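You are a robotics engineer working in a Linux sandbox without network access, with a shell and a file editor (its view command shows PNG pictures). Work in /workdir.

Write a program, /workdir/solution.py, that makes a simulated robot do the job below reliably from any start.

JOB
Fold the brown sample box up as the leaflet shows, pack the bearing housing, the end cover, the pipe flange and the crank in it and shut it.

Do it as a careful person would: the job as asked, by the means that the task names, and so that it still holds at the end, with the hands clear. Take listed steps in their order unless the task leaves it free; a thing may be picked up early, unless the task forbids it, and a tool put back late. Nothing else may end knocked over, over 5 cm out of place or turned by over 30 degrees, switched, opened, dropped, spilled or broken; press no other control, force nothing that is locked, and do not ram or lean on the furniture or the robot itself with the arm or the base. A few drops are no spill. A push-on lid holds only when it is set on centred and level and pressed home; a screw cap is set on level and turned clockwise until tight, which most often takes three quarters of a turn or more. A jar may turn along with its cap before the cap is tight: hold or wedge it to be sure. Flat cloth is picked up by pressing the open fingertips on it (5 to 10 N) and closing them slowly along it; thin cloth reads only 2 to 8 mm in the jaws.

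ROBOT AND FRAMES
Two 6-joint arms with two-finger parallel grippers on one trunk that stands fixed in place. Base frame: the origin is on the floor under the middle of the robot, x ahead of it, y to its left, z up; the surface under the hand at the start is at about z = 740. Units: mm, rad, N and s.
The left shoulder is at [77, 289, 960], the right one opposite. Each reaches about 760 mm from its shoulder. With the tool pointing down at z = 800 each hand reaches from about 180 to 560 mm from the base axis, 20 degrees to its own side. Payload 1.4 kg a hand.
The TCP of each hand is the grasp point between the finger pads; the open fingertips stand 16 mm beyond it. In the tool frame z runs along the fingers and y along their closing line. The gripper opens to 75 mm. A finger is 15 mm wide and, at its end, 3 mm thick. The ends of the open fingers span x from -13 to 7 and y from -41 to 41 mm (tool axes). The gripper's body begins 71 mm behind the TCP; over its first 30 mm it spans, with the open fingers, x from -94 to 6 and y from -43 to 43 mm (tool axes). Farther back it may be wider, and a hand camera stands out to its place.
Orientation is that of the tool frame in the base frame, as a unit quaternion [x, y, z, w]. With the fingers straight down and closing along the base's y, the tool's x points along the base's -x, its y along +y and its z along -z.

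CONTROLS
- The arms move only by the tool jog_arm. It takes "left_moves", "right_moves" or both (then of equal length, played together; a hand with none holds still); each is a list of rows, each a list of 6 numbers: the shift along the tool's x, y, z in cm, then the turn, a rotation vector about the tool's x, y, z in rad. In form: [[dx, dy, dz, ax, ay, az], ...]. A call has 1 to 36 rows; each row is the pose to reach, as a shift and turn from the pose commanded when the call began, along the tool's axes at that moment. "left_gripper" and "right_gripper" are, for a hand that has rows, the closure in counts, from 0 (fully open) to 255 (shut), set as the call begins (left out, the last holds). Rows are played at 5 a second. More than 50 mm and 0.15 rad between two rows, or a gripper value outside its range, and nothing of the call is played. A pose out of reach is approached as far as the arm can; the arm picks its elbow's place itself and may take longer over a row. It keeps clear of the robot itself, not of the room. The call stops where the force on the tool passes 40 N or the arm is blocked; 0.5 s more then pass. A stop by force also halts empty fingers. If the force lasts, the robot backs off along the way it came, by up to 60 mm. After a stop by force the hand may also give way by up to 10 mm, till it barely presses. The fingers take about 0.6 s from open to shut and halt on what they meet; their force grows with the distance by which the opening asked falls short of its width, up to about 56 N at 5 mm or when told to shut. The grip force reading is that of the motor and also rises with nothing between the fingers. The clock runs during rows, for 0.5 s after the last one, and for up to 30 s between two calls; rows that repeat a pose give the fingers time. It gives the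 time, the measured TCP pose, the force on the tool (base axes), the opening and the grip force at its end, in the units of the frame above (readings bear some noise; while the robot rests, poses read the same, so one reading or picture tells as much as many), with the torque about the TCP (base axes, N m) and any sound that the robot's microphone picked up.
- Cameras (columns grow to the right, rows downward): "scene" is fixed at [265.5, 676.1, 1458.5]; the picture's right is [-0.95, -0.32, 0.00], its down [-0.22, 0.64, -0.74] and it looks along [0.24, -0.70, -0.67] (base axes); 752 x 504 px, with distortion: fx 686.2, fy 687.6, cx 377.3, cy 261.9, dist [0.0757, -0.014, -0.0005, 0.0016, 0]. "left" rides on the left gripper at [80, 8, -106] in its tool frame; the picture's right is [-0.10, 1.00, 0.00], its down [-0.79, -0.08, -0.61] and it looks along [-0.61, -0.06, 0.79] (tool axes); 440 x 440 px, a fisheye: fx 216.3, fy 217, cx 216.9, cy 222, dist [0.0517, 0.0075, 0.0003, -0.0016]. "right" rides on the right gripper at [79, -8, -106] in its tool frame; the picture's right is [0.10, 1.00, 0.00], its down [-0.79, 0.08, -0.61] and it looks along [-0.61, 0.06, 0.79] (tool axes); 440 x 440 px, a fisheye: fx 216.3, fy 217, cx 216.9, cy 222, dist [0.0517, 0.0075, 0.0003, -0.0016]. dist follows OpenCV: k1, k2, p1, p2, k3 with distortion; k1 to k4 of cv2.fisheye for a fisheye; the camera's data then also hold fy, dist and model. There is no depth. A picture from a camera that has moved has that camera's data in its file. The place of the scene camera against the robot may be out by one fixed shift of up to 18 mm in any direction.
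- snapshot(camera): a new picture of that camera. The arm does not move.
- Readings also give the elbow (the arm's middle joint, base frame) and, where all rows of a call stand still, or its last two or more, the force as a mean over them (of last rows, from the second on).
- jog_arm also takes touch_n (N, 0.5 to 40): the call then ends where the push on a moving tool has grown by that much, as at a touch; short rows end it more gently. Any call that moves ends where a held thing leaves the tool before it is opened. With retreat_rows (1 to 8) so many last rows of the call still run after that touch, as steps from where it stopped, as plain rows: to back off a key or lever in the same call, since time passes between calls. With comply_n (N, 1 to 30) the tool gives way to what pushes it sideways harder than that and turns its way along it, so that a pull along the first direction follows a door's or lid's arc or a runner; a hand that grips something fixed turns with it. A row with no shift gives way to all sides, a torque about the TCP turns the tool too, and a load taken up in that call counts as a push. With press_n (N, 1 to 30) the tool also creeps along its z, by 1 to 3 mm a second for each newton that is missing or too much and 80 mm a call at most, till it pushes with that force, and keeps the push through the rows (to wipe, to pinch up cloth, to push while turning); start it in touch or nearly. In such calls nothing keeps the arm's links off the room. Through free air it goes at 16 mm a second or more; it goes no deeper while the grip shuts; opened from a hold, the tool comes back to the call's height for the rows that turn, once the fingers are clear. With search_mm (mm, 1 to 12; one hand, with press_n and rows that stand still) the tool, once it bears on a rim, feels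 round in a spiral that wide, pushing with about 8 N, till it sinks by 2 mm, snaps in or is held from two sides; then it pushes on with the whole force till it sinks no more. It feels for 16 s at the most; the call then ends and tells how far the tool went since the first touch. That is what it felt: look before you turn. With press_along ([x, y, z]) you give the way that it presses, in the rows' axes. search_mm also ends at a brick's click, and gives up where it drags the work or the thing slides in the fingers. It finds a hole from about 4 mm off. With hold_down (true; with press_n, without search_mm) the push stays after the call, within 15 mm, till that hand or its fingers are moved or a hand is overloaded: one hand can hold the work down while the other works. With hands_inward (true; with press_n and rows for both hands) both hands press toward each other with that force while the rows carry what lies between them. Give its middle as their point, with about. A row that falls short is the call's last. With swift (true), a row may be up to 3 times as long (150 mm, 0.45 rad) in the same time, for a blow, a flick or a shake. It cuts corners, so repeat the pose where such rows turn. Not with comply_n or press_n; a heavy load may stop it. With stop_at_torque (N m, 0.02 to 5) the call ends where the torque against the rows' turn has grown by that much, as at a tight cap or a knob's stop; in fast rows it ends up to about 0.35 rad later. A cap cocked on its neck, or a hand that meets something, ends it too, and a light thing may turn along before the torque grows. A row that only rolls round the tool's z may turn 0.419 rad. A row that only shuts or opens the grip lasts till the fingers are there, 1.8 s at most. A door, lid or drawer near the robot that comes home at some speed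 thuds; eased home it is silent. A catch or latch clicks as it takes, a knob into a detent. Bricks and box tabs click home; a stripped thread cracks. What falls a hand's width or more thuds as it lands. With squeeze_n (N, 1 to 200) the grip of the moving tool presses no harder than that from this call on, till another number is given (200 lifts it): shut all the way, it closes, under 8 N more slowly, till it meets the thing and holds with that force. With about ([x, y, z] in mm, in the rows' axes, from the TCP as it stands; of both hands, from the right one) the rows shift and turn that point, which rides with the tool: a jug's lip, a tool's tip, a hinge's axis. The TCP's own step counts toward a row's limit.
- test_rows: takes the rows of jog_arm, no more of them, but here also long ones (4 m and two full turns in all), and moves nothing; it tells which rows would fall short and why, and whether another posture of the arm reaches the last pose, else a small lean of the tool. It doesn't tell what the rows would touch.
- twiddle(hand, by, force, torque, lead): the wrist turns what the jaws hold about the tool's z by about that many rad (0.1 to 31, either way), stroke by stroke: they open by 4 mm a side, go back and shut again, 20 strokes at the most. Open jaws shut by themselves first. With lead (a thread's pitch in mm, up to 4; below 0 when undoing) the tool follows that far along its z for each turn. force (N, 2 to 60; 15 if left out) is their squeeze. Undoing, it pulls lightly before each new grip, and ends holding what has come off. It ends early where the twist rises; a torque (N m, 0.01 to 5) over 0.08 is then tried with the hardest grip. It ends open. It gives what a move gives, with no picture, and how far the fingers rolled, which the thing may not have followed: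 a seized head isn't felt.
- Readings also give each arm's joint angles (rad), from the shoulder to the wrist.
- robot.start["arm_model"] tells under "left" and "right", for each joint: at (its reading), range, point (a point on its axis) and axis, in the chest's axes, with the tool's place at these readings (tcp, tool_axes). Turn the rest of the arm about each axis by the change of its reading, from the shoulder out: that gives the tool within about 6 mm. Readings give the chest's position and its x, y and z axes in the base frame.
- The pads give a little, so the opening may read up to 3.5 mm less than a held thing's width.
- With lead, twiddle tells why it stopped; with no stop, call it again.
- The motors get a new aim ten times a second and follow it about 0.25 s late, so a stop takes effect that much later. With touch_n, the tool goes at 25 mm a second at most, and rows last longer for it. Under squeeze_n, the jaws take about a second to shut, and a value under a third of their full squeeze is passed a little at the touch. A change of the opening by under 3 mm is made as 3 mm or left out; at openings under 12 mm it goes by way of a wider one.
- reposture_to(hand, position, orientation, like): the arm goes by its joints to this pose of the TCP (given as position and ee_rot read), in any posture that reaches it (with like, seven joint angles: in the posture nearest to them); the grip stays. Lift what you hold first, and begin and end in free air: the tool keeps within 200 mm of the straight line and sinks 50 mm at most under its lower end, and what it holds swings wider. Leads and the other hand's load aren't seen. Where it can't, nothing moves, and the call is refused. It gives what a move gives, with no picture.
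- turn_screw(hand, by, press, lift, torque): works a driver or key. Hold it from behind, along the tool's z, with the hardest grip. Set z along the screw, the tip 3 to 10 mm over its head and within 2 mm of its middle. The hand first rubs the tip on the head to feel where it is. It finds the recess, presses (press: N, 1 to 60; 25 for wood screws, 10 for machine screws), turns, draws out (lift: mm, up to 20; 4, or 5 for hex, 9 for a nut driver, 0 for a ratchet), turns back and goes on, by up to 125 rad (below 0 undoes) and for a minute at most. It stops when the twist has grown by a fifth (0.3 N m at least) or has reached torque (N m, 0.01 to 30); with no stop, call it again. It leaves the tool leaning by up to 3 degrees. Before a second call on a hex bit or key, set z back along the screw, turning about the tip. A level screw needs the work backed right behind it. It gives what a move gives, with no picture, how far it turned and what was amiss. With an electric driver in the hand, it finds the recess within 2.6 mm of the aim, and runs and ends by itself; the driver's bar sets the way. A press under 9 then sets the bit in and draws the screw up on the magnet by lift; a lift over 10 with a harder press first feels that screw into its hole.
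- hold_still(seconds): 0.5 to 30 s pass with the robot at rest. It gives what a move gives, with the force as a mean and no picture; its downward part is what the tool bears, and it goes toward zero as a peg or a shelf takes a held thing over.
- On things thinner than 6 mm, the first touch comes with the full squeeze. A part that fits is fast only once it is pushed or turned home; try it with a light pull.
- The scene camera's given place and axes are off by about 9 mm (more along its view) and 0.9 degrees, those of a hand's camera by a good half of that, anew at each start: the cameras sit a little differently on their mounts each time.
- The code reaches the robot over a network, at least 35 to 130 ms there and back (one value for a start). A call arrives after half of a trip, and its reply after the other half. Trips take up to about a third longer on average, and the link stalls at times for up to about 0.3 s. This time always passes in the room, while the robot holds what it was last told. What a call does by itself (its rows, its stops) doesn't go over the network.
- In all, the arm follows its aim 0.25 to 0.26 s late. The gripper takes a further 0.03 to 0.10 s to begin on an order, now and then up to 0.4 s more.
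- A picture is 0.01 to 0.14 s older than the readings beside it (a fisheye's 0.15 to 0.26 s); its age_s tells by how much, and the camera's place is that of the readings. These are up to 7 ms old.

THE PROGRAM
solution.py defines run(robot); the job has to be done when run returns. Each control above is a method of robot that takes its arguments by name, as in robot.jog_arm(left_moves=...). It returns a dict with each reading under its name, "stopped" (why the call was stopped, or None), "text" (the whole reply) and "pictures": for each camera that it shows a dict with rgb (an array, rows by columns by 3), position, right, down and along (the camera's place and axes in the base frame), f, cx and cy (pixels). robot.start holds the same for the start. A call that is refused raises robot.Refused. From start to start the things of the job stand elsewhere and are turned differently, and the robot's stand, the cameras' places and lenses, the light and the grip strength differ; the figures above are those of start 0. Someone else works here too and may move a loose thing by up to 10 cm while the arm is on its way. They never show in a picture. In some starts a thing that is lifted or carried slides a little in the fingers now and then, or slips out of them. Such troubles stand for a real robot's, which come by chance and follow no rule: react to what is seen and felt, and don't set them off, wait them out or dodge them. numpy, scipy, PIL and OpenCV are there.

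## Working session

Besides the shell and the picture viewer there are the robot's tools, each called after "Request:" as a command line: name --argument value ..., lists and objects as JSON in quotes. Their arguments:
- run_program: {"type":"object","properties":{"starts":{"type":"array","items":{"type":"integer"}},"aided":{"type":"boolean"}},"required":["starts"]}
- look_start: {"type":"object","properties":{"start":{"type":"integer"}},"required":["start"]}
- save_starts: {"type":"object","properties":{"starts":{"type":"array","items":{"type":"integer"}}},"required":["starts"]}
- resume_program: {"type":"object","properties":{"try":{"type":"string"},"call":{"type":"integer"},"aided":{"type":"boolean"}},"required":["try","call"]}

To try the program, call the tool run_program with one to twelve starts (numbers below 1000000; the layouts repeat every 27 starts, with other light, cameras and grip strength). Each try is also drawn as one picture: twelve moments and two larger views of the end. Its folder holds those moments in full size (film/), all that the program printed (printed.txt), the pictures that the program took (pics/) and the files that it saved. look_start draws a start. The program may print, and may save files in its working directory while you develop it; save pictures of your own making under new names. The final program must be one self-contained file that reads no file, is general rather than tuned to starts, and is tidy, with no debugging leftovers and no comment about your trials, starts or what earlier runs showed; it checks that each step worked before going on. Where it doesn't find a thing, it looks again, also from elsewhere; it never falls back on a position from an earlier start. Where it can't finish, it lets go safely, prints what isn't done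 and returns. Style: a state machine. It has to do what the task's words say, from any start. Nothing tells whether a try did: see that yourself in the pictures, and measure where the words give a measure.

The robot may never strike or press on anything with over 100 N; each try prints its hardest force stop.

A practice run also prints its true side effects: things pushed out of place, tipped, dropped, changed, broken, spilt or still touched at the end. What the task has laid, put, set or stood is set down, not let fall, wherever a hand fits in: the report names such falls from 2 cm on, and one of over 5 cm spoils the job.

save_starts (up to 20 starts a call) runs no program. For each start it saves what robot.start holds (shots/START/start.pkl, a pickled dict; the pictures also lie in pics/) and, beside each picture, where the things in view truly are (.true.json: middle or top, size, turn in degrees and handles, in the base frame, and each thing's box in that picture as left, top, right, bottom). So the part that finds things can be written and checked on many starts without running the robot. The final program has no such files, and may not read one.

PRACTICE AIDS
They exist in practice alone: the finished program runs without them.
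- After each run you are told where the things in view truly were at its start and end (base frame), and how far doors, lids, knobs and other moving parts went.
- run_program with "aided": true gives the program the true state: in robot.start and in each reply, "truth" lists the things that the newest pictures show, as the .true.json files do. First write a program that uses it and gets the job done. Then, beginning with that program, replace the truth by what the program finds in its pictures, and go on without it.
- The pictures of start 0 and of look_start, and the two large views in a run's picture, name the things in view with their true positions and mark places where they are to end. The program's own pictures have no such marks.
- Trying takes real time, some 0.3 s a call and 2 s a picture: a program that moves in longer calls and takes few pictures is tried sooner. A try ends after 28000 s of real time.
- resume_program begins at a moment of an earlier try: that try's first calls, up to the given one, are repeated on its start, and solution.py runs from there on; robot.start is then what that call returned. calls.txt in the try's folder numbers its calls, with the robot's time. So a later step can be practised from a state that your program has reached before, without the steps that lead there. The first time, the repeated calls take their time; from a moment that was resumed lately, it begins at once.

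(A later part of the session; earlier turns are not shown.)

```bash
cd /workdir; cat src/h_job.py
```

```text
# ---------------------------------------------------------------- moving the parts

GRASP_HEIGHT = 19.5                                 # where the pads take a boss
SLOTS = ((44, 32), (44, -26), (-44, -26), (-44, 32))


def clear_of_leaflet(tool, limit):
    """Whether the gripper's body stays short of what stands at the back of the table."""
    return all(x < limit - 10 or abs(y) > 330 for x, y, _ in apply(tool, BODY))


def grasps(part, place, hand):
    """Poses of the tool on a part's boss, the upright ones first."""
    boss = apply(place, part.boss) + (0, 0, GRASP_HEIGHT)
    inward = heading(hand.chain.shoulder - boss)
    for lean, spread in ((0, 90), (15, 45), (-15, 75), (30, 15), (-26, 90), (42, 15), (52, 0), (-35, 90)):
        axes = [pointing_down(inward + a) @ rot_y(-lean) for a in range(-spread, spread + 1, 15)]
        yield [pose(boss - r @ vec(-2, 0, 9), r) for r in axes]


class Packer:
    def __init__(self, rig, eyes):
        self.rig, self.eyes = rig, eyes

    def plan(self, hand, part, place, goals, rise):
        """The easiest (grasp, release, goal) that takes the part to one of these places."""
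        for poses in grasps(part, place, hand):
            options = []
            for grasp in poses:
                ease = hand.ease([grasp, shifted(grasp, (0, 0, rise))])
                if ease > 0.08 and clear_of_leaflet(grasp, self.eyes.limit):
                    for goal in goals:
                        release = goal @ inverse(place) @ grasp
                        askew = abs(wrap(heading(release[:, 0]) - 160 * hand.sign))
                        if askew < 70:
                            least = min(ease, hand.ease([release, shifted(release, (0, 0, rise))]), 0.3)
                            options.append((least - askew / 1000, least, grasp, release, goal))
            best = max(options, key=lambda option: option[0], default=None)
            if best and best[1] > 0.08:
                return best[2:]
        raise Trouble(f"the {hand.name} hand can't move the {part.name}")

    def move(self, hand, part, place, goals, over=0.0):
        """Takes a part by its boss to one of the goals, low over the table and then over a wall that high."""
        rig = self.rig
        grasp, release, goal = self.plan(hand, part, place, goals, max(over, 30) + 8)
        rig.approach(hand, shifted(grasp, (0, 0, 30)), clear_of=release, grip={hand: 62}, squeeze_n=200)
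        for _ in range(3):
            rig.move({hand: grasp}, step=12, rest=1, grip={hand: 62}, squeeze_n=200)
            rig.move({hand: grasp}, grip={hand: 0}, squeeze_n=25, rest=4)
            width = hand.width
            if width < part.diameter + 4:
                break
            rig.move({hand: grasp}, grip={hand: 62}, squeeze_n=200)
            grasp, release = (shifted(t, (0, 0, 4)) for t in (grasp, release))
        P('   grasp', part.name, width)
        if abs(width - part.diameter + 2) > 6:
            raise Trouble(f"the {part.name} isn't in the fingers")
        hand.load = part
        rig.move({hand: shifted(grasp, (0, 0, 34))}, step=15)
        path, height = [], apply(grasp, TIP)[2] - TABLE + 32
        if over:
            gate = shifted(release, (0, 125 * hand.sign, 0))
            rig.travel({hand: shifted(gate, (0, 0, 32))}, height=height)
            path = [shifted(gate, (0, 0, over + 7)), shifted(release, (0, 0, over + 5))]
        else:
            rig.travel({hand: shifted(release, (0, 0, 32))}, height=height)
        rig.move({hand: path + [shifted(release, (0, 0, 8)), shifted(release, (0, 0, -4))]}, step=14, rest=1)
        if hand.width < width - 6:
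            raise Trouble(f"the {part.name} has slipped out")
        hand.load = None
        rig.move({hand: hand.aim}, grip={hand: width + 14}, squeeze_n=200)
        rig.move({hand: shifted(release, (0, 0, 60))}, step=15)
        return goal


# ---------------------------------------------------------------- the job

def station(x, y, yaw):
    return pose((x, y, TABLE), rot_z(yaw))


RAISED = 9.5                                        # how high an edge must stand for a finger to get behind it
EAR_STATIONS = (station(415, 0, -90), station(415, 0, 90), station(404, -105, 0), station(412, -90, 20),
                station(390, -90, -20))


class Job:
    """The state machine. Each state looks, makes one move if its step isn't done, and names the next state."""

    STEPS = {"survey": ("finding the blank", 4), "clear": ("making room", 12), "lay_out": ("laying the blank out", 18),
             "sides": ("raising the sides", 22), "ears": ("tucking the ears in", 18),
             "front": ("rolling the front wall in", 22), "flap": ("creasing the flap", 14),
             "wings": ("creasing the wings", 28), "back": ("raising the back wall", 8),
             "pack": ("packing the parts", 20), "shut": ("shutting the lid", 10)}

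    def __init__(self, robot):
        self.rig = Rig(robot)
        self.eyes, self.folder = Eyes(self.rig), Folder(self.rig)
        self.packer = Packer(self.rig, self.eyes)
        self.state, self.passes = "survey", dict.fromkeys(self.STEPS, 0)
        self.places, self.packed = {}, {}
        self.seen = False

    def run(self):
        while self.state:
            self.passes[self.state] += 1
            if self.passes[self.state] > self.STEPS[self.state][1]:
                left = list(self.STEPS)[list(self.STEPS).index(self.state):]
                print("Not done:", ", ".join(self.STEPS[state][0] for state in left))
                break
            self.step()
        self.attempt(self.withdraw)

    def step(self):
        following = self.attempt(getattr(self, self.state))
        if following is False or self.rig.adrift:
            self.attempt(self.recover)
        if following in (False, self.state):
            self.seen = False
        else:
            self.state = following

    def attempt(self, action):
        try:
            return action()
        except (Trouble, self.rig.robot.Refused) as trouble:
            print(f"{self.state}: {trouble}")
            P('  TROUBLE', self.state, trouble)
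            return False

    def recover(self):
        """Sets down or lets go of what the hands hold, and lifts them clear."""
        rig = self.rig
        for hand in rig.hands.values():
            if hand.load and hand.width > 15:
                rig.move({hand: shifted(hand.pose, (0, 0, TABLE + 8 - apply(hand.pose, TIP)[2]))}, step=10)
            hand.load = None
            opening = hand.width + 14 if hand.width > 1 else 0
            rig.move({hand: hand.pose}, grip={hand: opening}, squeeze_n=200)
            q = hand.above(hand.pose, max(rig.headroom, apply(hand.pose, TIP)[2] - TABLE + 30))
            if q is not None:
                rig.move({hand: hand.true_pose(q)}, step=20)
        if rig.adrift:
            rig.anchor()

    def withdraw(self):
        self.rig.travel({hand: hand.stance(300, 300, 170) for hand in self.rig.hands.values()})

    def look(self, focus=0.0):
        """The box, seen anew if anything was done since the last look; focus is the y in it to look at."""
        folder = self.folder
        if not self.seen:
            folder.box = self.eyes.look(folder.box, folder.hoped, focus)
            folder.hoped, self.seen = {}, True
            self.rig.headroom = max(100.0, folder.box.extent()[2] - TABLE + 30)
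        return folder.box

    def nearer_hand(self, point):
        return self.rig.left if point[1] > self.folder.box.place[1, 3] else self.rig.right

    def bring(self, target, slack, pivot=(0, 0)):
        """Slides the box toward a station; True if it was there already."""
        box, middle = self.folder.box, pose((*pivot, 0))
        distance, angle = gap(box.place @ middle, target @ middle)
        if distance < slack[0] and angle < slack[1]:
            return True
        slide = self.folder.carry if box.angles["left side"] > 45 else self.folder.drag
        slide(box.glide(target, pivot, max(self.eyes.limit - 18, Box(target, box.angles).extent()[0])))
        return False

    def fold(self, hand, name, pin, stages, along=0.0, **manner):
        """Tips a flat panel up; once its edge stands clear, pins the card at a point and sweeps the panel on."""
        folder, box = self.folder, self.folder.box
        if box.edge_height(name) <= RAISED:
            folder.lift(hand, name, along)
        else:
            other = self.rig.other(hand)
            folder.hold(other, pinning(other, box.point(*pin, CARD), -box.hinge(list(stages[-1])[0])[:3, 0]))
            folder.sweep(hand, name, stages, **manner)
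            folder.let_go(other)

    def survey(self):
        self.rig.anchor()
        self.folder.box = self.eyes.calibrate(self.eyes.find_blank())
        self.eyes.feel(self.folder.box)
        return "clear"

    def fetch(self, part, goals, over=0.0):
        """Has a close look at a part and moves it; goals gives the places open to a hand."""
        place = self.places.pop(part)
        hand = self.rig.left if place[1, 3] > 0 else self.rig.right
        seen = self.eyes.close_look(hand, part, place)
        if seen is None:
            raise Trouble(f"the {part.name} isn't where it was")
        self.places[part] = seen
        if gap(seen, place)[0] > 30:
            raise Trouble(f"the {part.name} has been moved")
        del self.places[part]
        return self.packer.move(hand, part, seen, goals(hand), over)

    def clear(self):
        """Sets the parts aside that lie where the box will be slid and turned."""
        if len(self.places) < len(PARTS):
            self.places = self.eyes.find_parts(PARTS)
        part = next((p for p in self.places if abs(self.places[p][1, 3]) < 350 or self.places[p][0, 3] > 540), None)
        if part is None:
            return "lay_out"

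        def spots(hand):
            def room(spot):
                others = (np.linalg.norm(place[:2, 3] - spot) for place in self.places.values())
                return min([100, *others]) - spot[0] / 50 - abs(spot[1]) / 50
            best = max((vec(x, y * hand.sign) for x in range(380, 501, 20) for y in range(390, 471, 20)), key=room)
            return [station(*best, yaw) for yaw in range(0, 360, 45)]

        self.places[part] = self.fetch(part, spots)
        return "clear"

    def lay_out(self):
        """Slides the blank to where each hand reaches one of its sides."""
        box, limit = self.look(65), self.eyes.limit
        away = limit > 650 and wrap(heading(box.place[:, 0])) < 10
        target = station(min(375, limit - 320), 0, -90) if away else station(min(425, limit - 190), 0, 90)
        if not self.bring(target, (18, 9), (0, 65)):
            return "lay_out"
        self.eyes.feel(box)
        self.seen = False
        return "sides"

    def sides(self):
        box = self.look()
        for side in SIDES:
            name = side + " side"
            if box.angles[name] < 74:
                hand = self.nearer_hand(box.hinge(name)[:3, 3])
                along = -30 * np.sign(box.hinge(name)[0, 1])
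                self.fold(hand, name, (72 if side == "left" else -72, 0), [{name: 138}], along, crush=True, ease_out=True)
                if self.folder.hoped[name] > 45:
                    self.folder.hoped = {name: 84, side + " front ear": -42, side + " back ear": -42}
                return "sides"
        return "ears"

    def front_station(self):
        return self.bring(station(380, -105, 0), (18, 6))

    def ears(self):
        box, folder = self.look(), self.folder
        out = [name for name in PANELS if "ear" in name and box.angles[name] < 66]
        if not out:
            return "front"
        for name in out:
            plan = folder.plan_ear(box, name)
            if plan:
                folder.tuck_ear(name, *plan)
                return "ears"
        for target in sorted(EAR_STATIONS, key=lambda target: gap(box.place, target)[1]):
            there = Box(target, box.angles)
            if there.extent()[0] < self.eyes.limit and folder.plan_ear(there, out[0]):
                if not self.bring(target, (5, 2)):
                    return "ears"
        raise Trouble(f"the {out[0]} is out of reach")

    def front(self):
        box, rig, folder = self.look(-40), self.rig, self.folder
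        if not self.front_station():
            return "front"
        wall, top, inner = (box.angles[name] for name in FRONT)
        if wall > 80 and top + inner > 160:
            folder.box = box.bent(LOCKED)
            return "flap"
        if wall + top + inner < 105:
            stages = [dict(zip(FRONT, angles)) for angles in ((45, 12, 22), (86, 15, 28), (88, 55, 42), (88, 80, 55))]
            if box.edge_height("inner wall") > RAISED and wall < 20:
                folder.seat_ears(rig.right)
            self.fold(rig.right, "inner wall", (0, 70), stages, lean=(-30, -5))
        else:
            folder.hold(rig.left, pinning(rig.left, box.point(0, 70, CARD), -box.place[:3, 1]))
            folder.roll_in(rig.right)
            folder.let_go(rig.left)
        return "front"

    def flap(self):
        box = self.look(200)
        if box.angles["flap"] > 92:
            return "wings"
        if self.front_station():
            self.fold(self.rig.left, "flap", (0, 138), [{"flap": 138}], crush=True)
        return "flap"

    def lid_station(self, slack):
        place = station(min(350, self.eyes.limit - 285), 5, 85) @ pose((0, -187, 0))
        return self.bring(place, slack, (0, 187))

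    def wings(self):
        box = self.look(170)
        if not self.lid_station((15, 6)):
            return "wings"
        for hand, name in ((self.rig.left, "right wing"), (self.rig.right, "left wing")):
            if box.angles[name] < 46:
                self.fold(hand, name, (-68 * hand.sign, 190), [{name: 105 if box.angles[name] < 35 else 115}])
                return "wings"
        return "back"

    def back(self):
        box = self.look(130)
        if box.angles["back wall"] > 23:
            return "pack"
        if self.lid_station((22, 9)):
            self.folder.raise_lid(self.rig.left, "right wing")
        return "back"

    def pack(self):
        box = self.look(30)
        for part, place in list(self.packed.items()):
            if not self.eyes.saw_metal(apply(box.place @ place, part.boss + (0, 0, BOSS))):
                del self.packed[part]
        if not self.bring(station(412, 0, 90), (14, 5)):
            return "pack"
        loose = [part for part in PARTS if part not in self.packed]
        if not loose:
            return "shut"
        if any(part not in self.places for part in loose):
            self.places = self.eyes.find_parts(loose)
        if not self.places:
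            raise Trouble(f"the {loose[0].name} isn't to be seen")
        part = min(self.places, key=lambda part: gap(self.places[part], box.place)[0])
        within = inverse(box.place) @ self.places[part]
        free = [slot for slot in SLOTS if all(np.linalg.norm(p[:2, 3] - slot) > 30 for p in self.packed.values())]

        def spots(hand):
            slot = max(free, key=lambda slot: slot[0] * hand.sign)
            turns = range(0, 360, 30 if part.period == 120 else min(part.period, 180))
            return [box.place @ pose((*slot, CARD), rot_z(yaw)) for yaw in turns]

        if any(np.linalg.norm(within[:2, 3] - slot) < 9 for slot in free):
            del self.places[part]
        else:
            inside = np.all(np.abs(within[:2, 3]) < (96, 76))
            within = inverse(box.place) @ self.fetch(part, spots, over=0 if inside else 41)
        self.packed[part] = within
        return "pack"

    def shut(self):
        box = self.look(30)
        slope = box.angles["back wall"] + box.angles["lid"]
        if slope > 176:
            return None
        if slope < 125:
            self.folder.lower_lid()
        else:
            self.folder.press_lid(self.rig.left)
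        return "shut"


def run(robot):
    Job(robot).run()
```

```bash
cd /workdir; cat src/g_eyes.py src/x_dev.py
```

```text
# ---------------------------------------------------------------- looking

WOBBLE = (1.5, 0.3)                                 # what a calibrated camera may still be off (mm, degrees)
UNCALIBRATED = (15.0, 5.0)
# Where the left hand looks over the table from: its fingertips (x, y, height) and its camera's heading.
OUTLOOKS = ((330, 170, 170, 170), (330, 340, 170, 180), (440, 250, 150, 120), (260, 240, 170, 205), (440, 300, 150, 230))


class Eyes:
    """Takes the hands' cameras to where they see a thing, and tells what they saw."""

    def __init__(self, rig):
        self.rig = rig
        self.sightings, self.touches, self.latest, self.limit = [], [], [], None

    def view(self, hand):
        return View(self.rig.call("snapshot", camera=hand.name)["pictures"][hand.name], hand)

    def views(self, stances):
        """Pictures from these poses, or from as near below them as the arms get."""
        targets = {}
        for hand, stance in stances.items():
            q = hand.above(shifted(stance, (0, 0, -50)), apply(stance, TIP)[2] - TABLE)
            if q is None:
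                raise Trouble(f"the {hand.name} hand can't look from {stance[:3, 3].round()}")
            targets[hand] = hand.true_pose(q)
        self.rig.travel(targets, grip=dict.fromkeys(targets, 0), squeeze_n=200, rest=2)
        return [self.view(hand) for hand in targets]

    def outlook(self, index):
        return self.views({hand: hand.stance(*OUTLOOKS[index]) for hand in self.rig.hands.values()})

    def find_blank(self):
        """Roughly where the flat blank lies, before the arms are calibrated."""
        for index in range(len(OUTLOOKS)):
            views, found = self.outlook(index), []
            for first in (0, 180):
                for view in views:
                    view.settle()
                rough = locate(Box(pose((420, 0, TABLE))), views, range(first, first + 180, 6), 400)
                found.append(align(rough, views, {}, UNCALIBRATED, (20, 14, 9, 6, 4, 3, 3)))
            box, share = max(found, key=lambda entry: entry[1])
            if share > 0.75:
                return box
        raise Trouble("the flat blank isn't to be seen")

    def calibrate(self, box):
        """Learns how far the arms' readings are off, by looking at the blank from many poses."""
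        rig, sightings = self.rig, []
        side = float(np.clip(box.point(0, 65)[1], -50, 50))
        for hand in rig.hands.values():
            for stance in CALIBRATION_POSES:
                target = shifted(hand.stance(*stance), (0, side, 0))
                if hand.ease([target]) > 0.05:
                    rig.approach(hand, target, clear_of=hand.stance(0, -90, 0), rest=2)
                    view = self.view(hand)
                    seen, share = align(locate(box, [view], range(-12, 13, 4), 150), [view], {}, UNCALIBRATED,
                                        (20, 14, 9, 6, 4, 3, 3))
                    if share > 0.75:
                        sightings.append((view, inverse(seen.place) @ view.camera))
            if sum(view.hand is hand for view, _ in sightings) < 5:
                raise Trouble(f"the {hand.name} camera got too few clear views of the blank")
        place, misfit = calibrate(sightings, [])
        P('   cal', len(sightings), misfit)
        if misfit > 4:
            raise Trouble("the views of the blank disagree")
        self.sightings, self.limit = sightings, free_depth([view for view, _ in sightings])
        return Box(place)

    def feel(self, box):
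        """Learns how far down the fingertips are, by touching the blank with them."""
        rig = self.rig
        spots = [box.point(x, y, CARD) for x in (-70, 0, 70) for y in range(-130, 261, 30)]
        for hand in rig.hands.values():
            spots.sort(key=lambda point: np.hypot(point[0] - 385, point[1] - 80 * hand.sign))
            targets = (touching(spot, pointing_down(160 * hand.sign)) for spot in spots)
            target = next((t for t in targets if hand.ease([t, shifted(t, (0, 0, 40))]) > 0.1), None)
            if target is not None:
                rig.approach(hand, shifted(target, (0, 0, 20)))
                rig.move({hand: [target, hand.pressing(target, vec(0, 0, -7))]}, step=8, rest=2)
                P('   touch', apply(hand.pose, TIP) - apply(target, TIP), hand.push())
                self.touches.append((hand, hand.q.copy()))
                rig.move({hand: shifted(target, (0, 0, 30))})
        calibrate(self.sightings, self.touches)
        P('   after', [apply(h.true_pose(q), TIP) for h, q in self.touches])

    def look(self, box, hoped, focus):
        """The box as it is now; hoped holds the angles that the last move should have left."""
        for attempt in range(3):
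            x, y, _ = box.point(0, focus)
            x, y = np.clip(x, 310, 400) - 30 * attempt, np.clip(y, -130, 130)
            views = self.views({hand: hand.stance(x, hand.sign * y + 175 + 25 * attempt, 170, 172 - 20 * attempt)
                                for hand in self.rig.hands.values()})
            for wide in (False, True):
                seen, share = measure(box, hoped, views, wide)
                if share > 0.55:
                    self.latest = views
                    return seen
        raise Trouble("the box isn't to be made out")

    def saw_metal(self, point):
        """Whether the last look at the box showed something other than card around a point in it."""
        ring = point + np.insert(circle(9), 2, 0, axis=1)
        P('    metal', [round(float(sample(v.valid * (1 - v.card), v.project(ring)).mean()), 2) for v in self.latest])
        return any(sample(view.valid * (1 - view.card), view.project(ring)).mean() > 0.6 for view in self.latest)

    def find_parts(self, wanted):
        """Looks over the table, from more and more places, till it has seen these parts."""
        found = []
        for index in range(len(OUTLOOKS)):
            for view in self.outlook(index):
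                found += spot_parts(view)
            places = {part: place for part, place in identify(found, 0.65).items() if part in wanted}
            if len(places) == len(wanted):
                break
        return places

    def close_look(self, hand, part, place):
        """Where a part is, seen from just above where it was thought to be; None if it isn't near there."""
        outward = unit((place[:3, 3] - hand.chain.shoulder) * (1, 1, 0))
        stances = [touching(place[:3, 3] - back * outward + (0, 0, 90), pointing_down(heading(-outward)) @ rot_y(-lean))
                   for back, lean in ((-25, 0), (10, 0), (30, 15), (60, 30), (100, 35), (150, 35))]
        stances += [touching(place[:3, 3] + (beyond, 0, 90), pointing_down(facing * hand.sign))
                    for beyond in (0, 40, 80, 120) for facing in (180, 135, 225, 100, 260)]
        stance = next((s for s in stances if hand.ease([s]) > 0.08 and clear_of_leaflet(s, self.limit)), None)
        if stance is None:
            raise Trouble(f"the {part.name} is out of reach")
        self.rig.approach(hand, stance, grip={hand: 0}, squeeze_n=200, rest=2)
        return identify(spot_parts(self.view(hand)), 0.62).get(part)

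import pickle, traceback, time, glob, copy
np.set_printoptions(precision=1,suppress=True,linewidth=220)
LOG=[];VIEWS=[];OUT=open('dbg.txt','w');G={};T0=time.time()
def P(*a,**k): print(*a,file=OUT,**k);OUT.flush()
_call=Rig.call
def tname(n): return n.replace('brown sample box','').replace('lid wing','wing').replace('lid flap','flap').strip() or 'box'
def call(self,control,**k):
    G['g']=self;err=None
    try: r=_call(self,control,**k)
    except Stopped as e: err=e;r=G['reply']
    except Exception as e:
        P('   REFUSED',control,str(e)[:300]);raise
    self.truth=getattr(self,'truth',{})
    if 'truth' in r:
        self.fresh={tname(t['name']):t for t in r['truth']};self.truth.update(self.fresh)
    if 'clock' in r: self.last=r
    if r.get('stopped'): P('   STOP',len(LOG)+1,r['stopped'][:200])
    for key,v in r.items():
        if ('sound' in key or 'heard' in key or 'microphone' in key) and v: P('   SOUND',key,v)
    LOG.append(dict(name=control,args=k,r={a:b for a,b in r.items() if a!='pictures'},q={h.name:h.q.copy() for h in self.hands.values()},sent={h.name:h.sent_q.copy() for h in self.hands.values()},travel={h.name:h.travel.copy() for h in self.hands.values()}))
    if err: raise err
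    return r
Rig.call=call
_play=Rig.play
def play(self,rows,options):
    _play(self,rows,options);LOG[-1]['sent']={h.name:h.sent_q.copy() for h in self.hands.values()}
Rig.play=play
_read=Hand.read
def _rd(self,reply): G['reply']=reply;_read(self,reply)
Hand.read=_rd
_vinit=View.__init__
def vinit(self,picture,hand):
    _vinit(self,picture,hand);g=G['g']
    pic=dict(picture);pic['rgb']=cv2.imencode('.png',np.ascontiguousarray(picture['rgb']))[1]
    VIEWS.append(dict(call=len(LOG),pic=pic,hand=hand.name,state={k:copy.deepcopy(v) for k,v in hand.__dict__.items() if k not in('chain','load')},truth=copy.deepcopy(g.truth),fresh=copy.deepcopy(getattr(g,'fresh',{})),tag=G.get('tag')))
View.__init__=vinit
SHORT={'left side':'LS','right side':'RS','left front ear':'LF','right front ear':'RF','left back ear':'LB','right back ear':'RB','front wall':'F','wall top':'T','inner wall':'I','back wall':'B','lid':'L','left wing':'LW','right wing':'RW','flap':'FL'}
def truebox(truth,fresh):
    b=truth['box'];A=[(0,0)];Bp=[b['centre'][:2]]
    for n,p in PANELS.items():
        if n in fresh and p.parent=='base': A.append(p.hinge[:2,3]);Bp.append(fresh[n]['pivot'][:2])
    A,Bp=np.array(A,float),np.array(Bp,float);yaw=b['yaw']
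    if len(A)>2:
        a,c=A-A.mean(0),Bp-Bp.mean(0);yaw=np.degrees(np.arctan2((a[:,0]*c[:,1]-a[:,1]*c[:,0]).sum(),(a*c).sum()))
    r=rot_z(yaw);o=Bp.mean(0)-r[:2,:2]@A.mean(0)
    return Box(pose((*o,740),r),{n:truth[n]['now'] for n in SHORT if n in truth})
def save():
    pickle.dump(LOG,open('log.pkl','wb'));pickle.dump(VIEWS,open('views.pkl','wb'))
    pickle.dump(STATES,open('states.pkl','wb'))
STATES={};MODE=dict(fix=False,stop=None,resume=None)
def REP(hand,tag,point=TIP):
    j=G.get('job');b=j.folder.box if j else None
    p=apply(hand.pose,point);f=hand.push(point)
    if b is not None: p=apply(inverse(b.place),p);f=b.place[:3,:3].T@f
    P('     ',len(LOG)+G.get('base',0),hand.name[0],tag,p,'F',f,'w',round(hand.width,1))
def fmt(b): return f'({b.place[0,3]:.0f},{b.place[1,3]:.0f},{heading(b.place[:,0]):.1f}) '+' '.join(f'{SHORT[n]}{b.angles[n]:.0f}' for n in SHORT if abs(b.angles[n])>1.5)
_measure=measure
def measure(box,hoped,views,wide):
    t=time.process_time();r=_measure(box,hoped,views,wide)
    VIEWS[-1].setdefault('measure',[]).append(dict(place=box.place,angles=box.angles,hoped=dict(hoped),wide=wide,n=len(views),out=(r[0].place,r[0].angles,r[1])))
    P(f'    measure wide={wide} share {r[1]:.2f} {time.process_time()-t:.1f}s');return r
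_look=Eyes.look
def look(self,box,hoped,focus):
    g=self.rig
    try: seen=_look(self,box,hoped,focus)
    except Trouble as e:
        if not(MODE['fix'] and 'box' in g.truth and 'made out' in str(e)): raise
        seen=None
    if seen: P('    seen',fmt(seen))
    if 'box' in g.truth:
        t=truebox(g.truth,g.fresh);j=G['job']
        if seen and not any(v>5 for v in t.angles.values()): j.gauge=seen.place@inverse(t.place)
        t.place=getattr(j,'gauge',np.eye(4))@t.place;P('    true',fmt(t))
        if seen:
            d={SHORT[n]:round(seen.angles[n]-t.angles[n]) for n in SHORT if abs(seen.angles[n]-t.angles[n])>7 and n not in FRONT[1:]}
            e=gap(seen.place,t.place)
            if d or e[0]>4 or e[1]>1.5: P('    OFF',d,np.round(e,1))
        if MODE['fix']:
            if not seen or e[0]>12 or e[1]>4: P('    FIXED ALL');return t
            big={n:t.angles[n] for n in SHORT if abs(seen.angles[n]-t.angles[n])>9}
            if big: P('    FIXED',list(big));seen=seen.bent(big)
    return seen
Eyes.look=look
_cal=Eyes.calibrate
def cal(self,box):
    P('    rough',fmt(box));r=_cal(self,box);P('    cal',fmt(r),'limit',self.limit)
    if 'box' in self.rig.truth: P('    true',fmt(truebox(self.rig.truth,self.rig.fresh)))
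    return r
Eyes.calibrate=cal
_cl=Eyes.close_look
def cl(self,hand,part,place):
    r=_cl(self,hand,part,place);t=self.rig.truth.get(part.name)
    P('    part',part.name,'far',place[:2,3],'close',None if r is None else (r[:2,3],round(heading(r[:,0]))),'true',t and (t['centre'],t['yaw']));return r
Eyes.close_look=cl
def freeze(j):
    return copy.deepcopy(dict(clock=getattr(j.rig,'last',{}).get('clock',0),state=j.state,passes=j.passes,places={p.name:v for p,v in j.places.items()},packed={p.name:v for p,v in j.packed.items()},seen=j.seen,
        box=j.folder.box and (j.folder.box.place,j.folder.box.angles),hoped=j.folder.hoped,limit=j.eyes.limit,headroom=j.rig.headroom,truth=getattr(j.rig,'truth',{}),
        hands={n:{k:v for k,v in h.__dict__.items() if k not in('chain','load')} for n,h in j.rig.hands.items()},
        extra={k:v for k,v in j.__dict__.items() if k not in('rig','eyes','folder','packer','state','passes','places','packed','seen')},
        start={k:v for k,v in G['start'].items() if k!='pictures'}))
def thaw(robot,s):
    class R: start=s['start']
    j=Job(R);j.rig.robot=robot;by={p.name:p for p in PARTS};G['start']=s['start']
    j.state,j.seen=s['state'],s['seen'];j.passes.update(s['passes']);j.passes[j.state]-=1
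    j.places={by[k]:v for k,v in s['places'].items()};j.packed={by[k]:v for k,v in s['packed'].items()}
    j.folder.box=s['box'] and Box(*s['box']);j.folder.hoped=s['hoped'];j.eyes.limit=s['limit'];j.rig.headroom=s['headroom'];j.rig.truth=s['truth']
    for n,h in j.rig.hands.items(): h.__dict__.update(s['hands'][n])
    j.__dict__.update(s['extra']);return j
class Halt(Exception): pass
_step=Job.step
def step(self):
    n=len(LOG)+G.get('base',0);G['tag']=self.state;STATES.setdefault(n,freeze(self))
    if MODE['stop'] and MODE['stop'](self): raise Halt()
    P(f"{n} t={getattr(self.rig,'last',{}).get('clock',0):.0f} {self.state} #{self.passes[self.state]}");_step(self);save()
Job.step=step
for _n in('lift','seat_ears','sweep','tuck_ear','roll_in','raise_lid','lower_lid','press_lid'):
    def _w(f,n):
        def w(self,*a,**k):
            P('   >',n,*[x.name if isinstance(x,Hand) else x for x in a if isinstance(x,(Hand,str))]);return f(self,*a,**k)
        return w
    setattr(Folder,_n,_w(getattr(Folder,_n),_n))
def run(robot):
    if MODE['resume']:
        q=np.array(robot.start['left_joint angles']+robot.start['right_joint angles']);q=q[[0,1,3,4,5,6,7,8,10,11,12,13]]
        C=[(np.abs(np.r_[s['hands']['left']['q'],s['hands']['right']['q']]-q).max()+1e-3*abs(s.get('clock',robot.start['clock'])-robot.start['clock']),d,n,s) for d,n in MODE['resume'] for s in [pickle.load(open(f'/workdir/runs/{d}/states.pkl','rb'))[n]]]
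        e,d,n,s=min(C,key=lambda c:c[0]);P('resume',d,n,round(e,3));G['base']=n;j=thaw(robot,s)
    else: G['start']=robot.start;j=Job(robot)
    G['job']=j
    try: MODE.get('main',Job.run)(j)
    except Halt: P('halted')
    except Exception: P(traceback.format_exc());print(traceback.format_exc()[-300:])
    P('END',j.state,list(j.passes.values()),'calls',len(LOG),'clock',j.rig.last['clock'],'real',round(time.time()-T0));save()
```

```bash
cd /workdir; cat src/d_see.py src/f_parts.py src/e_cal.py
```

```text
# ---------------------------------------------------------------- seeing the box

NAMES = list(PANELS)
CELL = 4.0                                          # of the map that pictures are laid out on
MAP_X, MAP_Y = np.meshgrid(np.arange(0, 960, CELL), np.arange(-640, 640, CELL))
MAP_CORNER = vec(MAP_X[0, 0], MAP_Y[0, 0])


def sample(image, pixels):
    pixels = np.asarray(pixels, np.float32)
    rows = pixels.reshape(len(pixels), -1, 2)
    return cv2.remap(image, rows, None, cv2.INTER_LINEAR, borderMode=cv2.BORDER_REPLICATE).reshape(pixels.shape[:-1])


def border_points(outline, spacing):
    """Points along a polygon's sides, with the outward normal at each."""
    points, normals = [], []
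    winding = np.sign(cv2.contourArea(np.float32(outline), oriented=True))
    for a, b in zip(outline, np.roll(outline, -1, axis=0)):
        length = np.linalg.norm(b - a)
        if length > 9:
            way = (b - a) / length
            for s in np.linspace(3, length - 3, max(2, int(length / spacing))):
                points.append(a + s * way)
                normals.append(winding * vec(way[1], -way[0]))
    return np.array(points), np.array(normals)


def blank_raster():
    """Which panel lies at each half millimetre of the flat blank."""
    raster = np.full((1000, 600), -1, np.int16)
    for index, panel in enumerate(PANELS.values()):
        cv2.fillPoly(raster, [np.int32((panel.outline + RASTER_ORIGIN) * 2)], index)
    return raster


RASTER_ORIGIN = vec(150, 180)
RASTER = blank_raster()
BORDERS = {name: border_points(panel.outline, 5.0) for name, panel in PANELS.items()}


class View:
    """A picture from a hand's camera, taken with the fingers shut."""

    def __init__(self, picture, hand):
        self.hand, self.q, self.travel = hand, hand.q.copy(), hand.travel.copy()
        axes = orthonormal(np.transpose([picture["right"], picture["down"], picture["along"]]))
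        self.seat = inverse(hand.reading) @ pose(picture["position"], axes)
        self.focal, self.centre = vec(picture["f"], picture["fy"]), vec(picture["cx"], picture["cy"])
        self.bearings = np.linspace(0, 1.4, 300)
        self.radii = self.bearings * np.polyval([*picture["dist"][::-1], 1], self.bearings ** 2)
        rgb = cv2.GaussianBlur(np.float32(picture["rgb"]), (0, 0), 0.7)
        self.valid = self.clear_pixels(rgb.shape[:2])
        red, blue = rgb[..., 0], rgb[..., 2]
        grey = np.percentile(((red + 1) / (blue + 1))[self.valid > 0], 20)
        self.brown = red - grey * blue
        self.card = np.clip((self.brown / (red + grey * blue + 15) - 0.08) / 0.1, 0, 1)
        self.light = np.log(rgb.mean(axis=2) + 8)
        self.settle()

    def settle(self):
        """Puts the camera where the arm's calibration has it."""
        hand = self.hand
        self.camera = hand.true_pose(self.q + hand.backlash * self.travel) @ hand.mount @ self.seat

    def clear_pixels(self, shape):
        """One where neither the gripper nor the lens's rim is in the way."""
        valid = cv2.circle(np.zeros(shape, np.float32), (shape[1] // 2, shape[0] // 2), 233, 1, -1)
        corners = [(x, side * y, z) for side in (1, -1) for x, y, z in ((10, 7, 19), (8, 31, -62), (-60, 45, -62))]
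        hull = np.int32(self.project(corners, self.seat))
        cv2.fillConvexPoly(valid, cv2.convexHull(hull), 0)
        valid[hull[1, 1] + 16:] = valid[0] = valid[:, 0] = valid[:, -1] = 0
        return valid

    def project(self, points, camera=None):
        local = apply(inverse(self.camera if camera is None else camera), points)
        off_axis = np.linalg.norm(local[..., :2], axis=-1) + 1e-9
        radius = np.interp(np.arctan2(off_axis, local[..., 2]), self.bearings, self.radii)
        return local[..., :2] * (radius / off_axis)[..., None] * self.focal + self.centre

    def rays(self, pixels):
        flat = (pixels - self.centre) / self.focal
        radius = np.linalg.norm(flat, axis=-1, keepdims=True) + 1e-9
        bearing = np.interp(radius, self.radii, self.bearings)
        return np.concatenate([flat / radius * np.sin(bearing), np.cos(bearing)], axis=-1) @ self.camera[:3, :3].T

    def mapped(self, image, height=0.0):
        """An image of this view laid out on the map, as if all of it were that high above the table."""
        return sample(image, self.project(np.dstack([MAP_X, MAP_Y, np.full_like(MAP_X, TABLE + height)])))


def ranges(frame, index, eye, rays):
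    """How far each ray goes before it meets one panel."""
    local = inverse(frame)
    eye, rays = apply(local, eye), rays @ local[:3, :3].T
    reach = (CARD * (eye[2] > CARD / 2) - eye[2]) / (rays[:, 2] + 1e-12)
    cells = np.clip((eye[:2] + reach[:, None] * rays[:, :2] + RASTER_ORIGIN) * 2, 0, (599, 999)).astype(int)
    return np.where((RASTER[cells[:, 1], cells[:, 0]] == index) & (reach > 0), reach, np.inf)


def nearest(reaches):
    """The panel that each ray meets first, or -1."""
    return np.where(np.isfinite(reaches.min(axis=0)), reaches.argmin(axis=0), -1)


def cast(frames, eye, rays):
    return np.array([ranges(frame, index, eye, rays) for index, frame in enumerate(frames)])


def locate(box, views, turns, reach):
    """Turns and shifts the box to where it covers most of the brown and least of the rest."""
    maps = [view.mapped((2 * view.card - 1) * view.valid) for view in views]
    half = 90
    near = np.hypot(MAP_X - box.place[0, 3], MAP_Y - box.place[1, 3]) <= reach
    found = []
    for angle in turns:
        turned = Box(box.place @ pose(rotation=rot_z(angle)), box.angles)
        corners = [turned.corners(name) for name in PANELS]
        score = 0
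        for view, brown in zip(views, maps):
            eye, shadow = view.camera[:3, 3], np.zeros((2 * half + 1, 2 * half + 1), np.float32)
            for points in corners:
                fallen = eye + (points - eye) * (eye[2] - TABLE) / np.maximum(eye[2] - points[:, 2:], 30)
                cv2.fillPoly(shadow, [np.int32(((fallen - box.place[:3, 3])[:, :2] / CELL + half) * 8)], 1, shift=3)
            score = score + cv2.filter2D(brown, -1, shadow, borderType=cv2.BORDER_CONSTANT)
        best = np.unravel_index(np.where(near, score, -np.inf).argmax(), near.shape)
        found.append((score[best], pose((MAP_X[best], MAP_Y[best], TABLE), turned.place[:3, :3])))
    return Box(max(found, key=lambda entry: entry[0])[1], box.angles)


class Shading:
    """Tells how badly a box explains what is brown in the pictures and how that is shaded."""

    def __init__(self, box, views):
        self.views, self.cache = [], {}
        for view in views:
            pixels = np.argwhere(view.valid[::2, ::2] > 0)[:, ::-1] * 2
            rays, eye = view.rays(pixels), view.camera[:3, 3]
            low, high = (apply(inverse(box.place), eye + rays * (TABLE + z - eye[2]) / rays[:, 2:]) for z in (0, 100))
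            near = (rays[:, 2] < 0) & np.any([np.all(np.abs(p[:, :2] - (0, 65)) < (165, 255), axis=1)
                                              for p in (low, high)], axis=0)
            column, row = pixels[near].T
            self.views.append((eye, rays[near], view.card[row, column], view.light[row, column]))

    def cost(self, box):
        for index, name in enumerate(NAMES):
            frame = box.frame(name)
            if index not in self.cache or not np.array_equal(frame, self.cache[index][0]):
                self.cache[index] = frame, [ranges(frame, index, eye, rays) for eye, rays, _, _ in self.views]
        total = 0.0
        for i, (_, _, card, light) in enumerate(self.views):
            label = nearest(np.array([self.cache[index][1][i] for index in range(len(NAMES))])) + 1
            mean = np.bincount(label, card * light) / (np.bincount(label, card) + 1e-6)
            uneven = np.minimum(((light - mean[label]) / 0.35) ** 2, 0.8)
            total += np.where(label > 0, 1 - card + card * uneven, card).sum()
        return total

    def scan(self, box, name, angles):
        return min((box.bent({name: angle}) for angle in angles), key=self.cost)


def match_edges(box, view, window):
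    """Looks for the box's edges within so many pixels of where they are expected.

    Returns the panel, the point and the plane that it is seen in for each match, and how many were expected."""
    eye, frames = view.camera[:3, 3], [box.frame(name) for name in NAMES]
    owner, points, outward, faces = [], [], [], []
    for index, (frame, (flat, normals)) in enumerate(zip(frames, BORDERS.values())):
        inner = apply(inverse(frame), eye)[2] > CARD / 2
        owner += [index] * len(flat)
        points.append(apply(frame, np.insert(flat, 2, CARD * inner, axis=1)))
        outward.append(normals @ frame[:3, :2].T)
        faces.append(frame[:3, 2] * (1 if inner else -1))
    owner, points, outward, faces = np.array(owner), np.vstack(points), np.vstack(outward), np.array(faces)
    tangents, pixels = np.cross(faces[owner], outward), view.project(points)
    normals = unit(view.project(points + tangents) - pixels + 1e-9)[:, ::-1] * (1, -1)
    normals *= np.sign(((view.project(points + outward) - pixels) * normals).sum(axis=1))[:, None]
    inside, beyond = (cast(frames, eye, view.rays(pixels + s * normals)) for s in (-3, 3))
    behind = nearest(beyond)
    open_air = behind < 0
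    stands_out = (((faces[owner] * faces[behind]).sum(axis=1) < 0.85)
                  & (beyond.min(axis=0) > np.linalg.norm(points - eye, axis=1) - 8))
    cut_shows = open_air & (((eye - points) * outward).sum(axis=1) > 0)
    points = points - CARD * faces[owner] * cut_shows[:, None]
    pixels, steps = view.project(points), np.arange(-window - 3, window + 3.1, 0.5)
    lines = pixels[:, None] + steps[:, None] * normals[:, None]
    usable = (nearest(inside) == owner) & (open_air | stands_out) & (sample(view.valid, lines).min(axis=1) > 0.99)
    if not usable.any():
        return owner[usable], points[usable], points[usable], 0
    owner, points, tangents, pixels, normals, lines, open_air, behind = (
        v[usable] for v in (owner, points, tangents, pixels, normals, lines, open_air, behind))
    brown, light, card = (sample(image, lines) for image in (view.brown, view.light, view.card))
    darker, lit = light[:, 4:-8] - light[:, 8:-4], (faces[owner, 2] - faces[behind, 2])[:, None]
    crease = np.where(np.abs(lit) > 0.35, darker * np.sign(lit), np.abs(darker)) / 0.07 * card[:, 12:] * card[:, :-12]
    outline = (brown[:, 4:-8] - brown[:, 8:-4]) / 4 * card[:, :-12] * (card[:, 12:] < 0.5)
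    strength = np.where(open_air[:, None], outline, crease)
    rows, best = np.arange(len(owner)), (strength * (1 - 0.4 * (steps[6:-6] / window) ** 2)).argmax(axis=1)
    best = np.clip(best, 1, strength.shape[1] - 2)
    before, peak, after = (strength[rows, best + k] for k in (-1, 0, 1))
    offset = steps[6 + best] + 0.25 * np.clip((after - before) / np.maximum(2 * peak - before - after, 1e-6), -2, 2)
    planes = unit(np.cross(view.rays(pixels + offset[:, None] * normals), tangents))
    found = peak > 1
    return owner[found], points[found], planes[found], len(owner)


def align(box, views, doubts, wobble, windows):
    """Fits the box's place, the creases in doubt (by so many degrees) and the cameras to the edges seen.

    Wobble is how far (mm, degrees) a camera may be off. Returns the box and the share of edges that fit."""
    names = list(doubts)
    spread = np.r_[20, 20, 10, list(doubts.values()), np.tile(np.repeat(wobble, 3), len(views))]
    moved, share = np.zeros(len(spread)), 0.0
    carried = np.array([[name in lineage(panel) for name in names] for panel in NAMES], float)
    for window in windows:
        slopes, errors, expected = [], [], 0
        for i, view in enumerate(views):
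            owner, points, planes, count = match_edges(box, view, window)
            sight = points - view.camera[:3, 3]
            planes = planes * view.focal[0] / np.linalg.norm(sight, axis=1, keepdims=True)
            slope = np.zeros((len(points), len(spread)))
            slope[:, :2] = planes[:, :2]
            slope[:, 2] = np.radians(np.cross(points - box.place[:3, 3], planes)[:, 2])
            for k, name in enumerate(names):
                hinge = box.hinge(name)
                slope[:, 3 + k] = np.radians(np.cross(points - hinge[:3, 3], planes) @ hinge[:3, 1]) * carried[owner, k]
            first = 3 + len(names) + 6 * i
            slope[:, first:first + 6] = -np.c_[planes, np.radians(np.cross(sight, planes))]
            slopes.append(slope)
            errors.append((planes * sight).sum(axis=1))
            expected += count
        slopes, errors, step = np.vstack(slopes), np.concatenate(errors), np.zeros(len(spread))
        for scale in np.geomspace(window, window / 5, 6):
            weighted = slopes.T * 0.3 / (1 + ((errors + slopes @ step) / scale) ** 2) ** 2
            step = -np.linalg.solve(weighted @ slopes + np.diag(spread ** -2.0), weighted @ errors + moved / spread ** 2)
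        moved += step
        share = (np.abs(errors + slopes @ step) < 1.5).sum() / max(expected, 100)
        box = Box(pose(box.place[:3, 3] + (*step[:2], 0), rot_z(step[2]) @ box.place[:3, :3]),
                  box.angles | {name: box.angles[name] + step[3 + k] for k, name in enumerate(names)})
        for view, change in zip(views, step[3 + len(names):].reshape(-1, 6)):
            view.camera = pose(view.camera[:3, 3] + change[:3], exp_rot(np.radians(change[3:])) @ view.camera[:3, :3])
    return box, share


def measure(box, hoped, views, wide):
    """The box in these views, and the share of its edges that fit. A wide search also finds it far from its place."""
    guesses = [box.bent(hoped), box] if hoped else [box]
    rough = locate(guesses[0], views, *((range(-90, 91, 6), 300) if wide else (range(-8, 9, 4), 60)))
    placed = []
    for guess in guesses + [rough]:
        for view in views:
            view.settle()
        placed.append((*align(guess, views, {}, WOBBLE, (10, 6, 4)), [view.camera for view in views]))
    best, _, cameras = max(placed, key=lambda entry: entry[1])
    for view, camera in zip(views, cameras):
        view.camera = camera
    shading, scanned = Shading(best, views), []
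    most = {name: max(angle + (8 if "ear" in name else 20), 45, box.angles[name]) for name, angle in hoped.items()}
    for guess in guesses:
        guess = Box(best.place, guess.angles)
        for name in hoped:
            guess = shading.scan(guess, name, np.arange(-60 if "ear" in name else 0, most[name], 5))
        for name in hoped:
            guess = shading.scan(guess, name, np.minimum(guess.angles[name] + np.arange(-10, 11, 2), most[name]))
        scanned.append(guess)
    best = min(scanned, key=shading.cost)
    doubts = {name: 3.0 for name in ("left side", "right side") if best.angles[name]} | dict.fromkeys(hoped, 8.0)
    return align(best, views, doubts, WOBBLE, (5, 4, 3, 3))


def free_depth(views):
    """The x at which something white, such as the leaflet, begins beyond the box."""
    white, seen = np.zeros_like(MAP_X), np.zeros_like(MAP_X)
    lane = (np.abs(MAP_Y) < 280) & (MAP_X > 480)
    for view in views:
        valid, light = view.mapped(view.valid) > 0.99, view.mapped(view.light)
        table = valid & (view.mapped(view.card) < 0.5) & (np.abs(MAP_Y) < 400) & (np.abs(MAP_X - 450) < 110)
        if table.sum() > 500:
            white += valid & (light > np.median(light[table]) + 0.4) & (view.mapped(view.card) < 0.5)
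            seen += valid
    solid = ndimage.binary_opening(lane & (white > 0.6 * seen) & (seen > 1), np.ones((15, 5)))
    return float(MAP_X[solid].min(initial=800))


# ---------------------------------------------------------------- seeing the parts

PLATE, BOSS = 7.5, 22.0                             # heights of a part's plate and of its boss
GRAIN, PATCH = 1.25, 34                             # a likeness's cell, and half its side in cells


def circle(radius, centre=(0, 0), count=20):
    angles = np.linspace(0, 360, count, endpoint=False)
    return np.c_[cosd(angles), sind(angles)] * radius + centre


class Part:
    """A plate with bolt holes and a round boss; period is the turn after which it looks the same."""

    def __init__(self, name, outline, holes, boss, diameter, bore, period):
        self.name, self.outline, self.holes = name, np.array(outline, float), np.array(holes, float)
        self.boss, self.diameter, self.bore, self.period = vec(boss, 0, 0), diameter, bore, period

    def likeness(self, yaw, slant):
        """Its shading on the plane of its plate, where each mm of height shows shifted by slant."""
        image, r = np.zeros((4 * PATCH + 2, 4 * PATCH + 2), np.float32), rot_z(yaw)[:2, :2]

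        def paint(points, heights, shade):
            points = np.vstack([points @ r.T + slant * (z - PLATE) for z in heights])
            cv2.fillConvexPoly(image, cv2.convexHull(np.int32((points / GRAIN + PATCH + 0.25) * 16)), shade, shift=3)

        paint(self.outline, (0, PLATE), -0.45)
        paint(self.outline, (PLATE,), 0.68)
        for hole in self.holes:
            paint(circle(2.2, hole), (PLATE,), -0.1)
        paint(circle(self.diameter / 2, self.boss[:2]), (PLATE, BOSS), 0.35)
        paint(circle(self.diameter / 2, self.boss[:2]), (BOSS,), 1.0)
        if self.bore:
            paint(circle(self.bore / 2, self.boss[:2]), (BOSS,), 0.15)
        return detail(cv2.resize(image, None, fx=0.5, fy=0.5, interpolation=cv2.INTER_AREA), 1.25)


PARTS = (
    Part("bearing housing", circle(24), circle(20, count=3), 0, 34, 22, 120),
    Part("end cover", symmetric([(20, -22.5), (22.5, -20), (22.5, 20), (20, 22.5)]),
         symmetric([(17, -17), (17, 17)]), 0, 32, 0, 90),
    Part("pipe flange", symmetric([(3, -21.5), (32.5, -4), (32.5, 4), (3, 21.5)]),
         symmetric([(22.5, 0)]), 0, 28, 16, 180),
    Part("crank", [(-31.5, -11), (-27, -15), (31.5, -9), (31.5, 9), (-27, 15), (-31.5, 11)],
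         [(23, 0)], -15, 27, 14, 360),
)


def detail(image, blur):
    return cv2.GaussianBlur(image, (0, 0), blur) - cv2.GaussianBlur(image, (0, 0), 8)


def bare_light(view):
    """The picture's brightness, with the card and the gripper painted over in the tone of the table around them."""
    card = cv2.dilate(view.card, np.ones((3, 3))) > 0.5
    bare, table = view.valid * ~card, view.valid * ~ndimage.binary_fill_holes(card)

    def spread(image):
        return cv2.GaussianBlur(image, (0, 0), 12) + 1e-3 * image.mean()

    return np.where(bare > 0, view.light, spread(view.light * table) / spread(table)), bare


def spot_parts(view, most=14):
    """What stands out from the table like a part: (how alike, part, place) for each part at each such spot."""
    light, bare = bare_light(view)
    flat, eye = view.mapped(light, PLATE), view.camera[:3, 3]
    surround = cv2.medianBlur(np.uint8(np.clip((flat - 3) * 90, 0, 255)), 25) / 90 + 3
    blobs = cv2.GaussianBlur(np.float32(flat - surround), (0, 0), 2.2)
    sought = ((view.mapped(cv2.erode(bare, np.ones((3, 3))), PLATE) > 0.99) & (MAP_X > 160) & (blobs > 0.03)
              & (np.hypot(MAP_X - eye[0], MAP_Y - eye[1]) < 1.5 * (eye[2] - TABLE)))
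    peaks = np.argwhere(sought & (blobs == ndimage.maximum_filter(blobs, 11)))
    steps = np.arange(-PATCH - 18, PATCH + 19) * GRAIN
    found = []
    for row, column in sorted(peaks, key=lambda peak: -blobs[tuple(peak)])[:most]:
        spot = vec(MAP_X[row, column], MAP_Y[row, column], TABLE + PLATE)
        grid = spot + np.dstack([*np.meshgrid(steps, steps), np.zeros((len(steps),) * 2)])
        patch = detail(sample(light, view.project(grid)), 0.5)
        slant = (spot - eye)[:2] / (eye[2] - TABLE - BOSS)
        for part in PARTS:
            matches = []
            for yaw in range(0, part.period, 15):
                _, alike, _, cell = cv2.minMaxLoc(cv2.matchTemplate(patch, part.likeness(yaw, slant),
                                                                    cv2.TM_CCOEFF_NORMED))
                matches.append((alike, yaw, grid[cell[1] + PATCH, cell[0] + PATCH, :2]))
            alike, yaw, centre = max(matches, key=lambda match: match[0])
            found.append((alike, part, pose((*centre, TABLE), rot_z(yaw))))
    return found


def identify(found, least=0.6):
    """The places of the parts, the most alike first: each part once, and no two at one spot."""
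    places = {}
    for alike, part, place in sorted(found, key=lambda entry: -entry[0]):
        if alike > least and part not in places and all(gap(place, other)[0] > 35 for other in places.values()):
            places[part] = place
    return places


# ---------------------------------------------------------------- calibration

# Fingertips (x, y, height), the camera's heading and the lean about x and y, for the left hand.
CALIBRATION_POSES = ((400, 150, 100, 120, 0, 0), (280, 200, 90, 70, -25, -15), (440, 60, 180, 80, -15, 0),
                     (320, 20, 70, 90, 25, -25), (350, 130, 80, 180, 20, 0), (440, 20, 150, 245, -25, 0),
                     (280, -10, 110, 210, -15, -25), (280, 200, 100, 215, -25, -15), (330, 170, 170, 170, 0, 0))
# How far off the joints' zeros, the camera's seat, the shoulder's place and the joints' play may be.
CALIBRATION_SPREAD = np.r_[[1.0] * 3, [4.0] * 3, [5.0] * 3, [0.7] * 3, [10.0] * 3, [0.3] * 6]


def calibrate(sightings, touches):
    """Sets the errors of both arms from their views of the flat blank and their touches on it.

    A sighting is a view with its camera's pose in the blank's frame; a touch is a hand with its joint angles.
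    Returns the blank's place and the largest misfit (mm) among most of the sightings."""
    hands = sorted({view.hand for view, _ in sightings}, key=lambda hand: hand.name)
    first, seen = sightings[0]
    guess = first.camera @ inverse(seen)

    def misfits(x):
        place = pose((*x[:2], TABLE), rot_z(x[2]))
        for hand, values in zip(hands, x[3:].reshape(len(hands), -1) * CALIBRATION_SPREAD):
            hand.offsets, hand.mount = np.radians(values[:6]), nudge(values[6:12])
            hand.shift, hand.backlash = values[12:15], np.radians(values[15:])
        errors = []
        for view, seen in sightings:
            view.settle()
            off = view.seat @ inverse(view.camera) @ place @ seen @ inverse(view.seat)
            errors.append(np.r_[off[:3, 3], 100 * log_rot(off[:3, :3])])
        return place, np.array(errors)

    def residuals(x):
        errors = misfits(x)[1]
        heights = [2 * (apply(hand.true_pose(q), TIP)[2] - TABLE - CARD + 0.5) for hand, q in touches]
        return np.r_[errors.ravel(), x[3:], heights]

    x = np.r_[guess[:2, 3], heading(guess[:, 0]), np.zeros(len(hands) * len(CALIBRATION_SPREAD))]
    x = optimize.least_squares(residuals, x, loss="soft_l1", f_scale=3.0, ftol=1e-4).x
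    place, errors = misfits(x)
    return place, np.percentile(np.linalg.norm(errors[:, :3], axis=1), 85)
```

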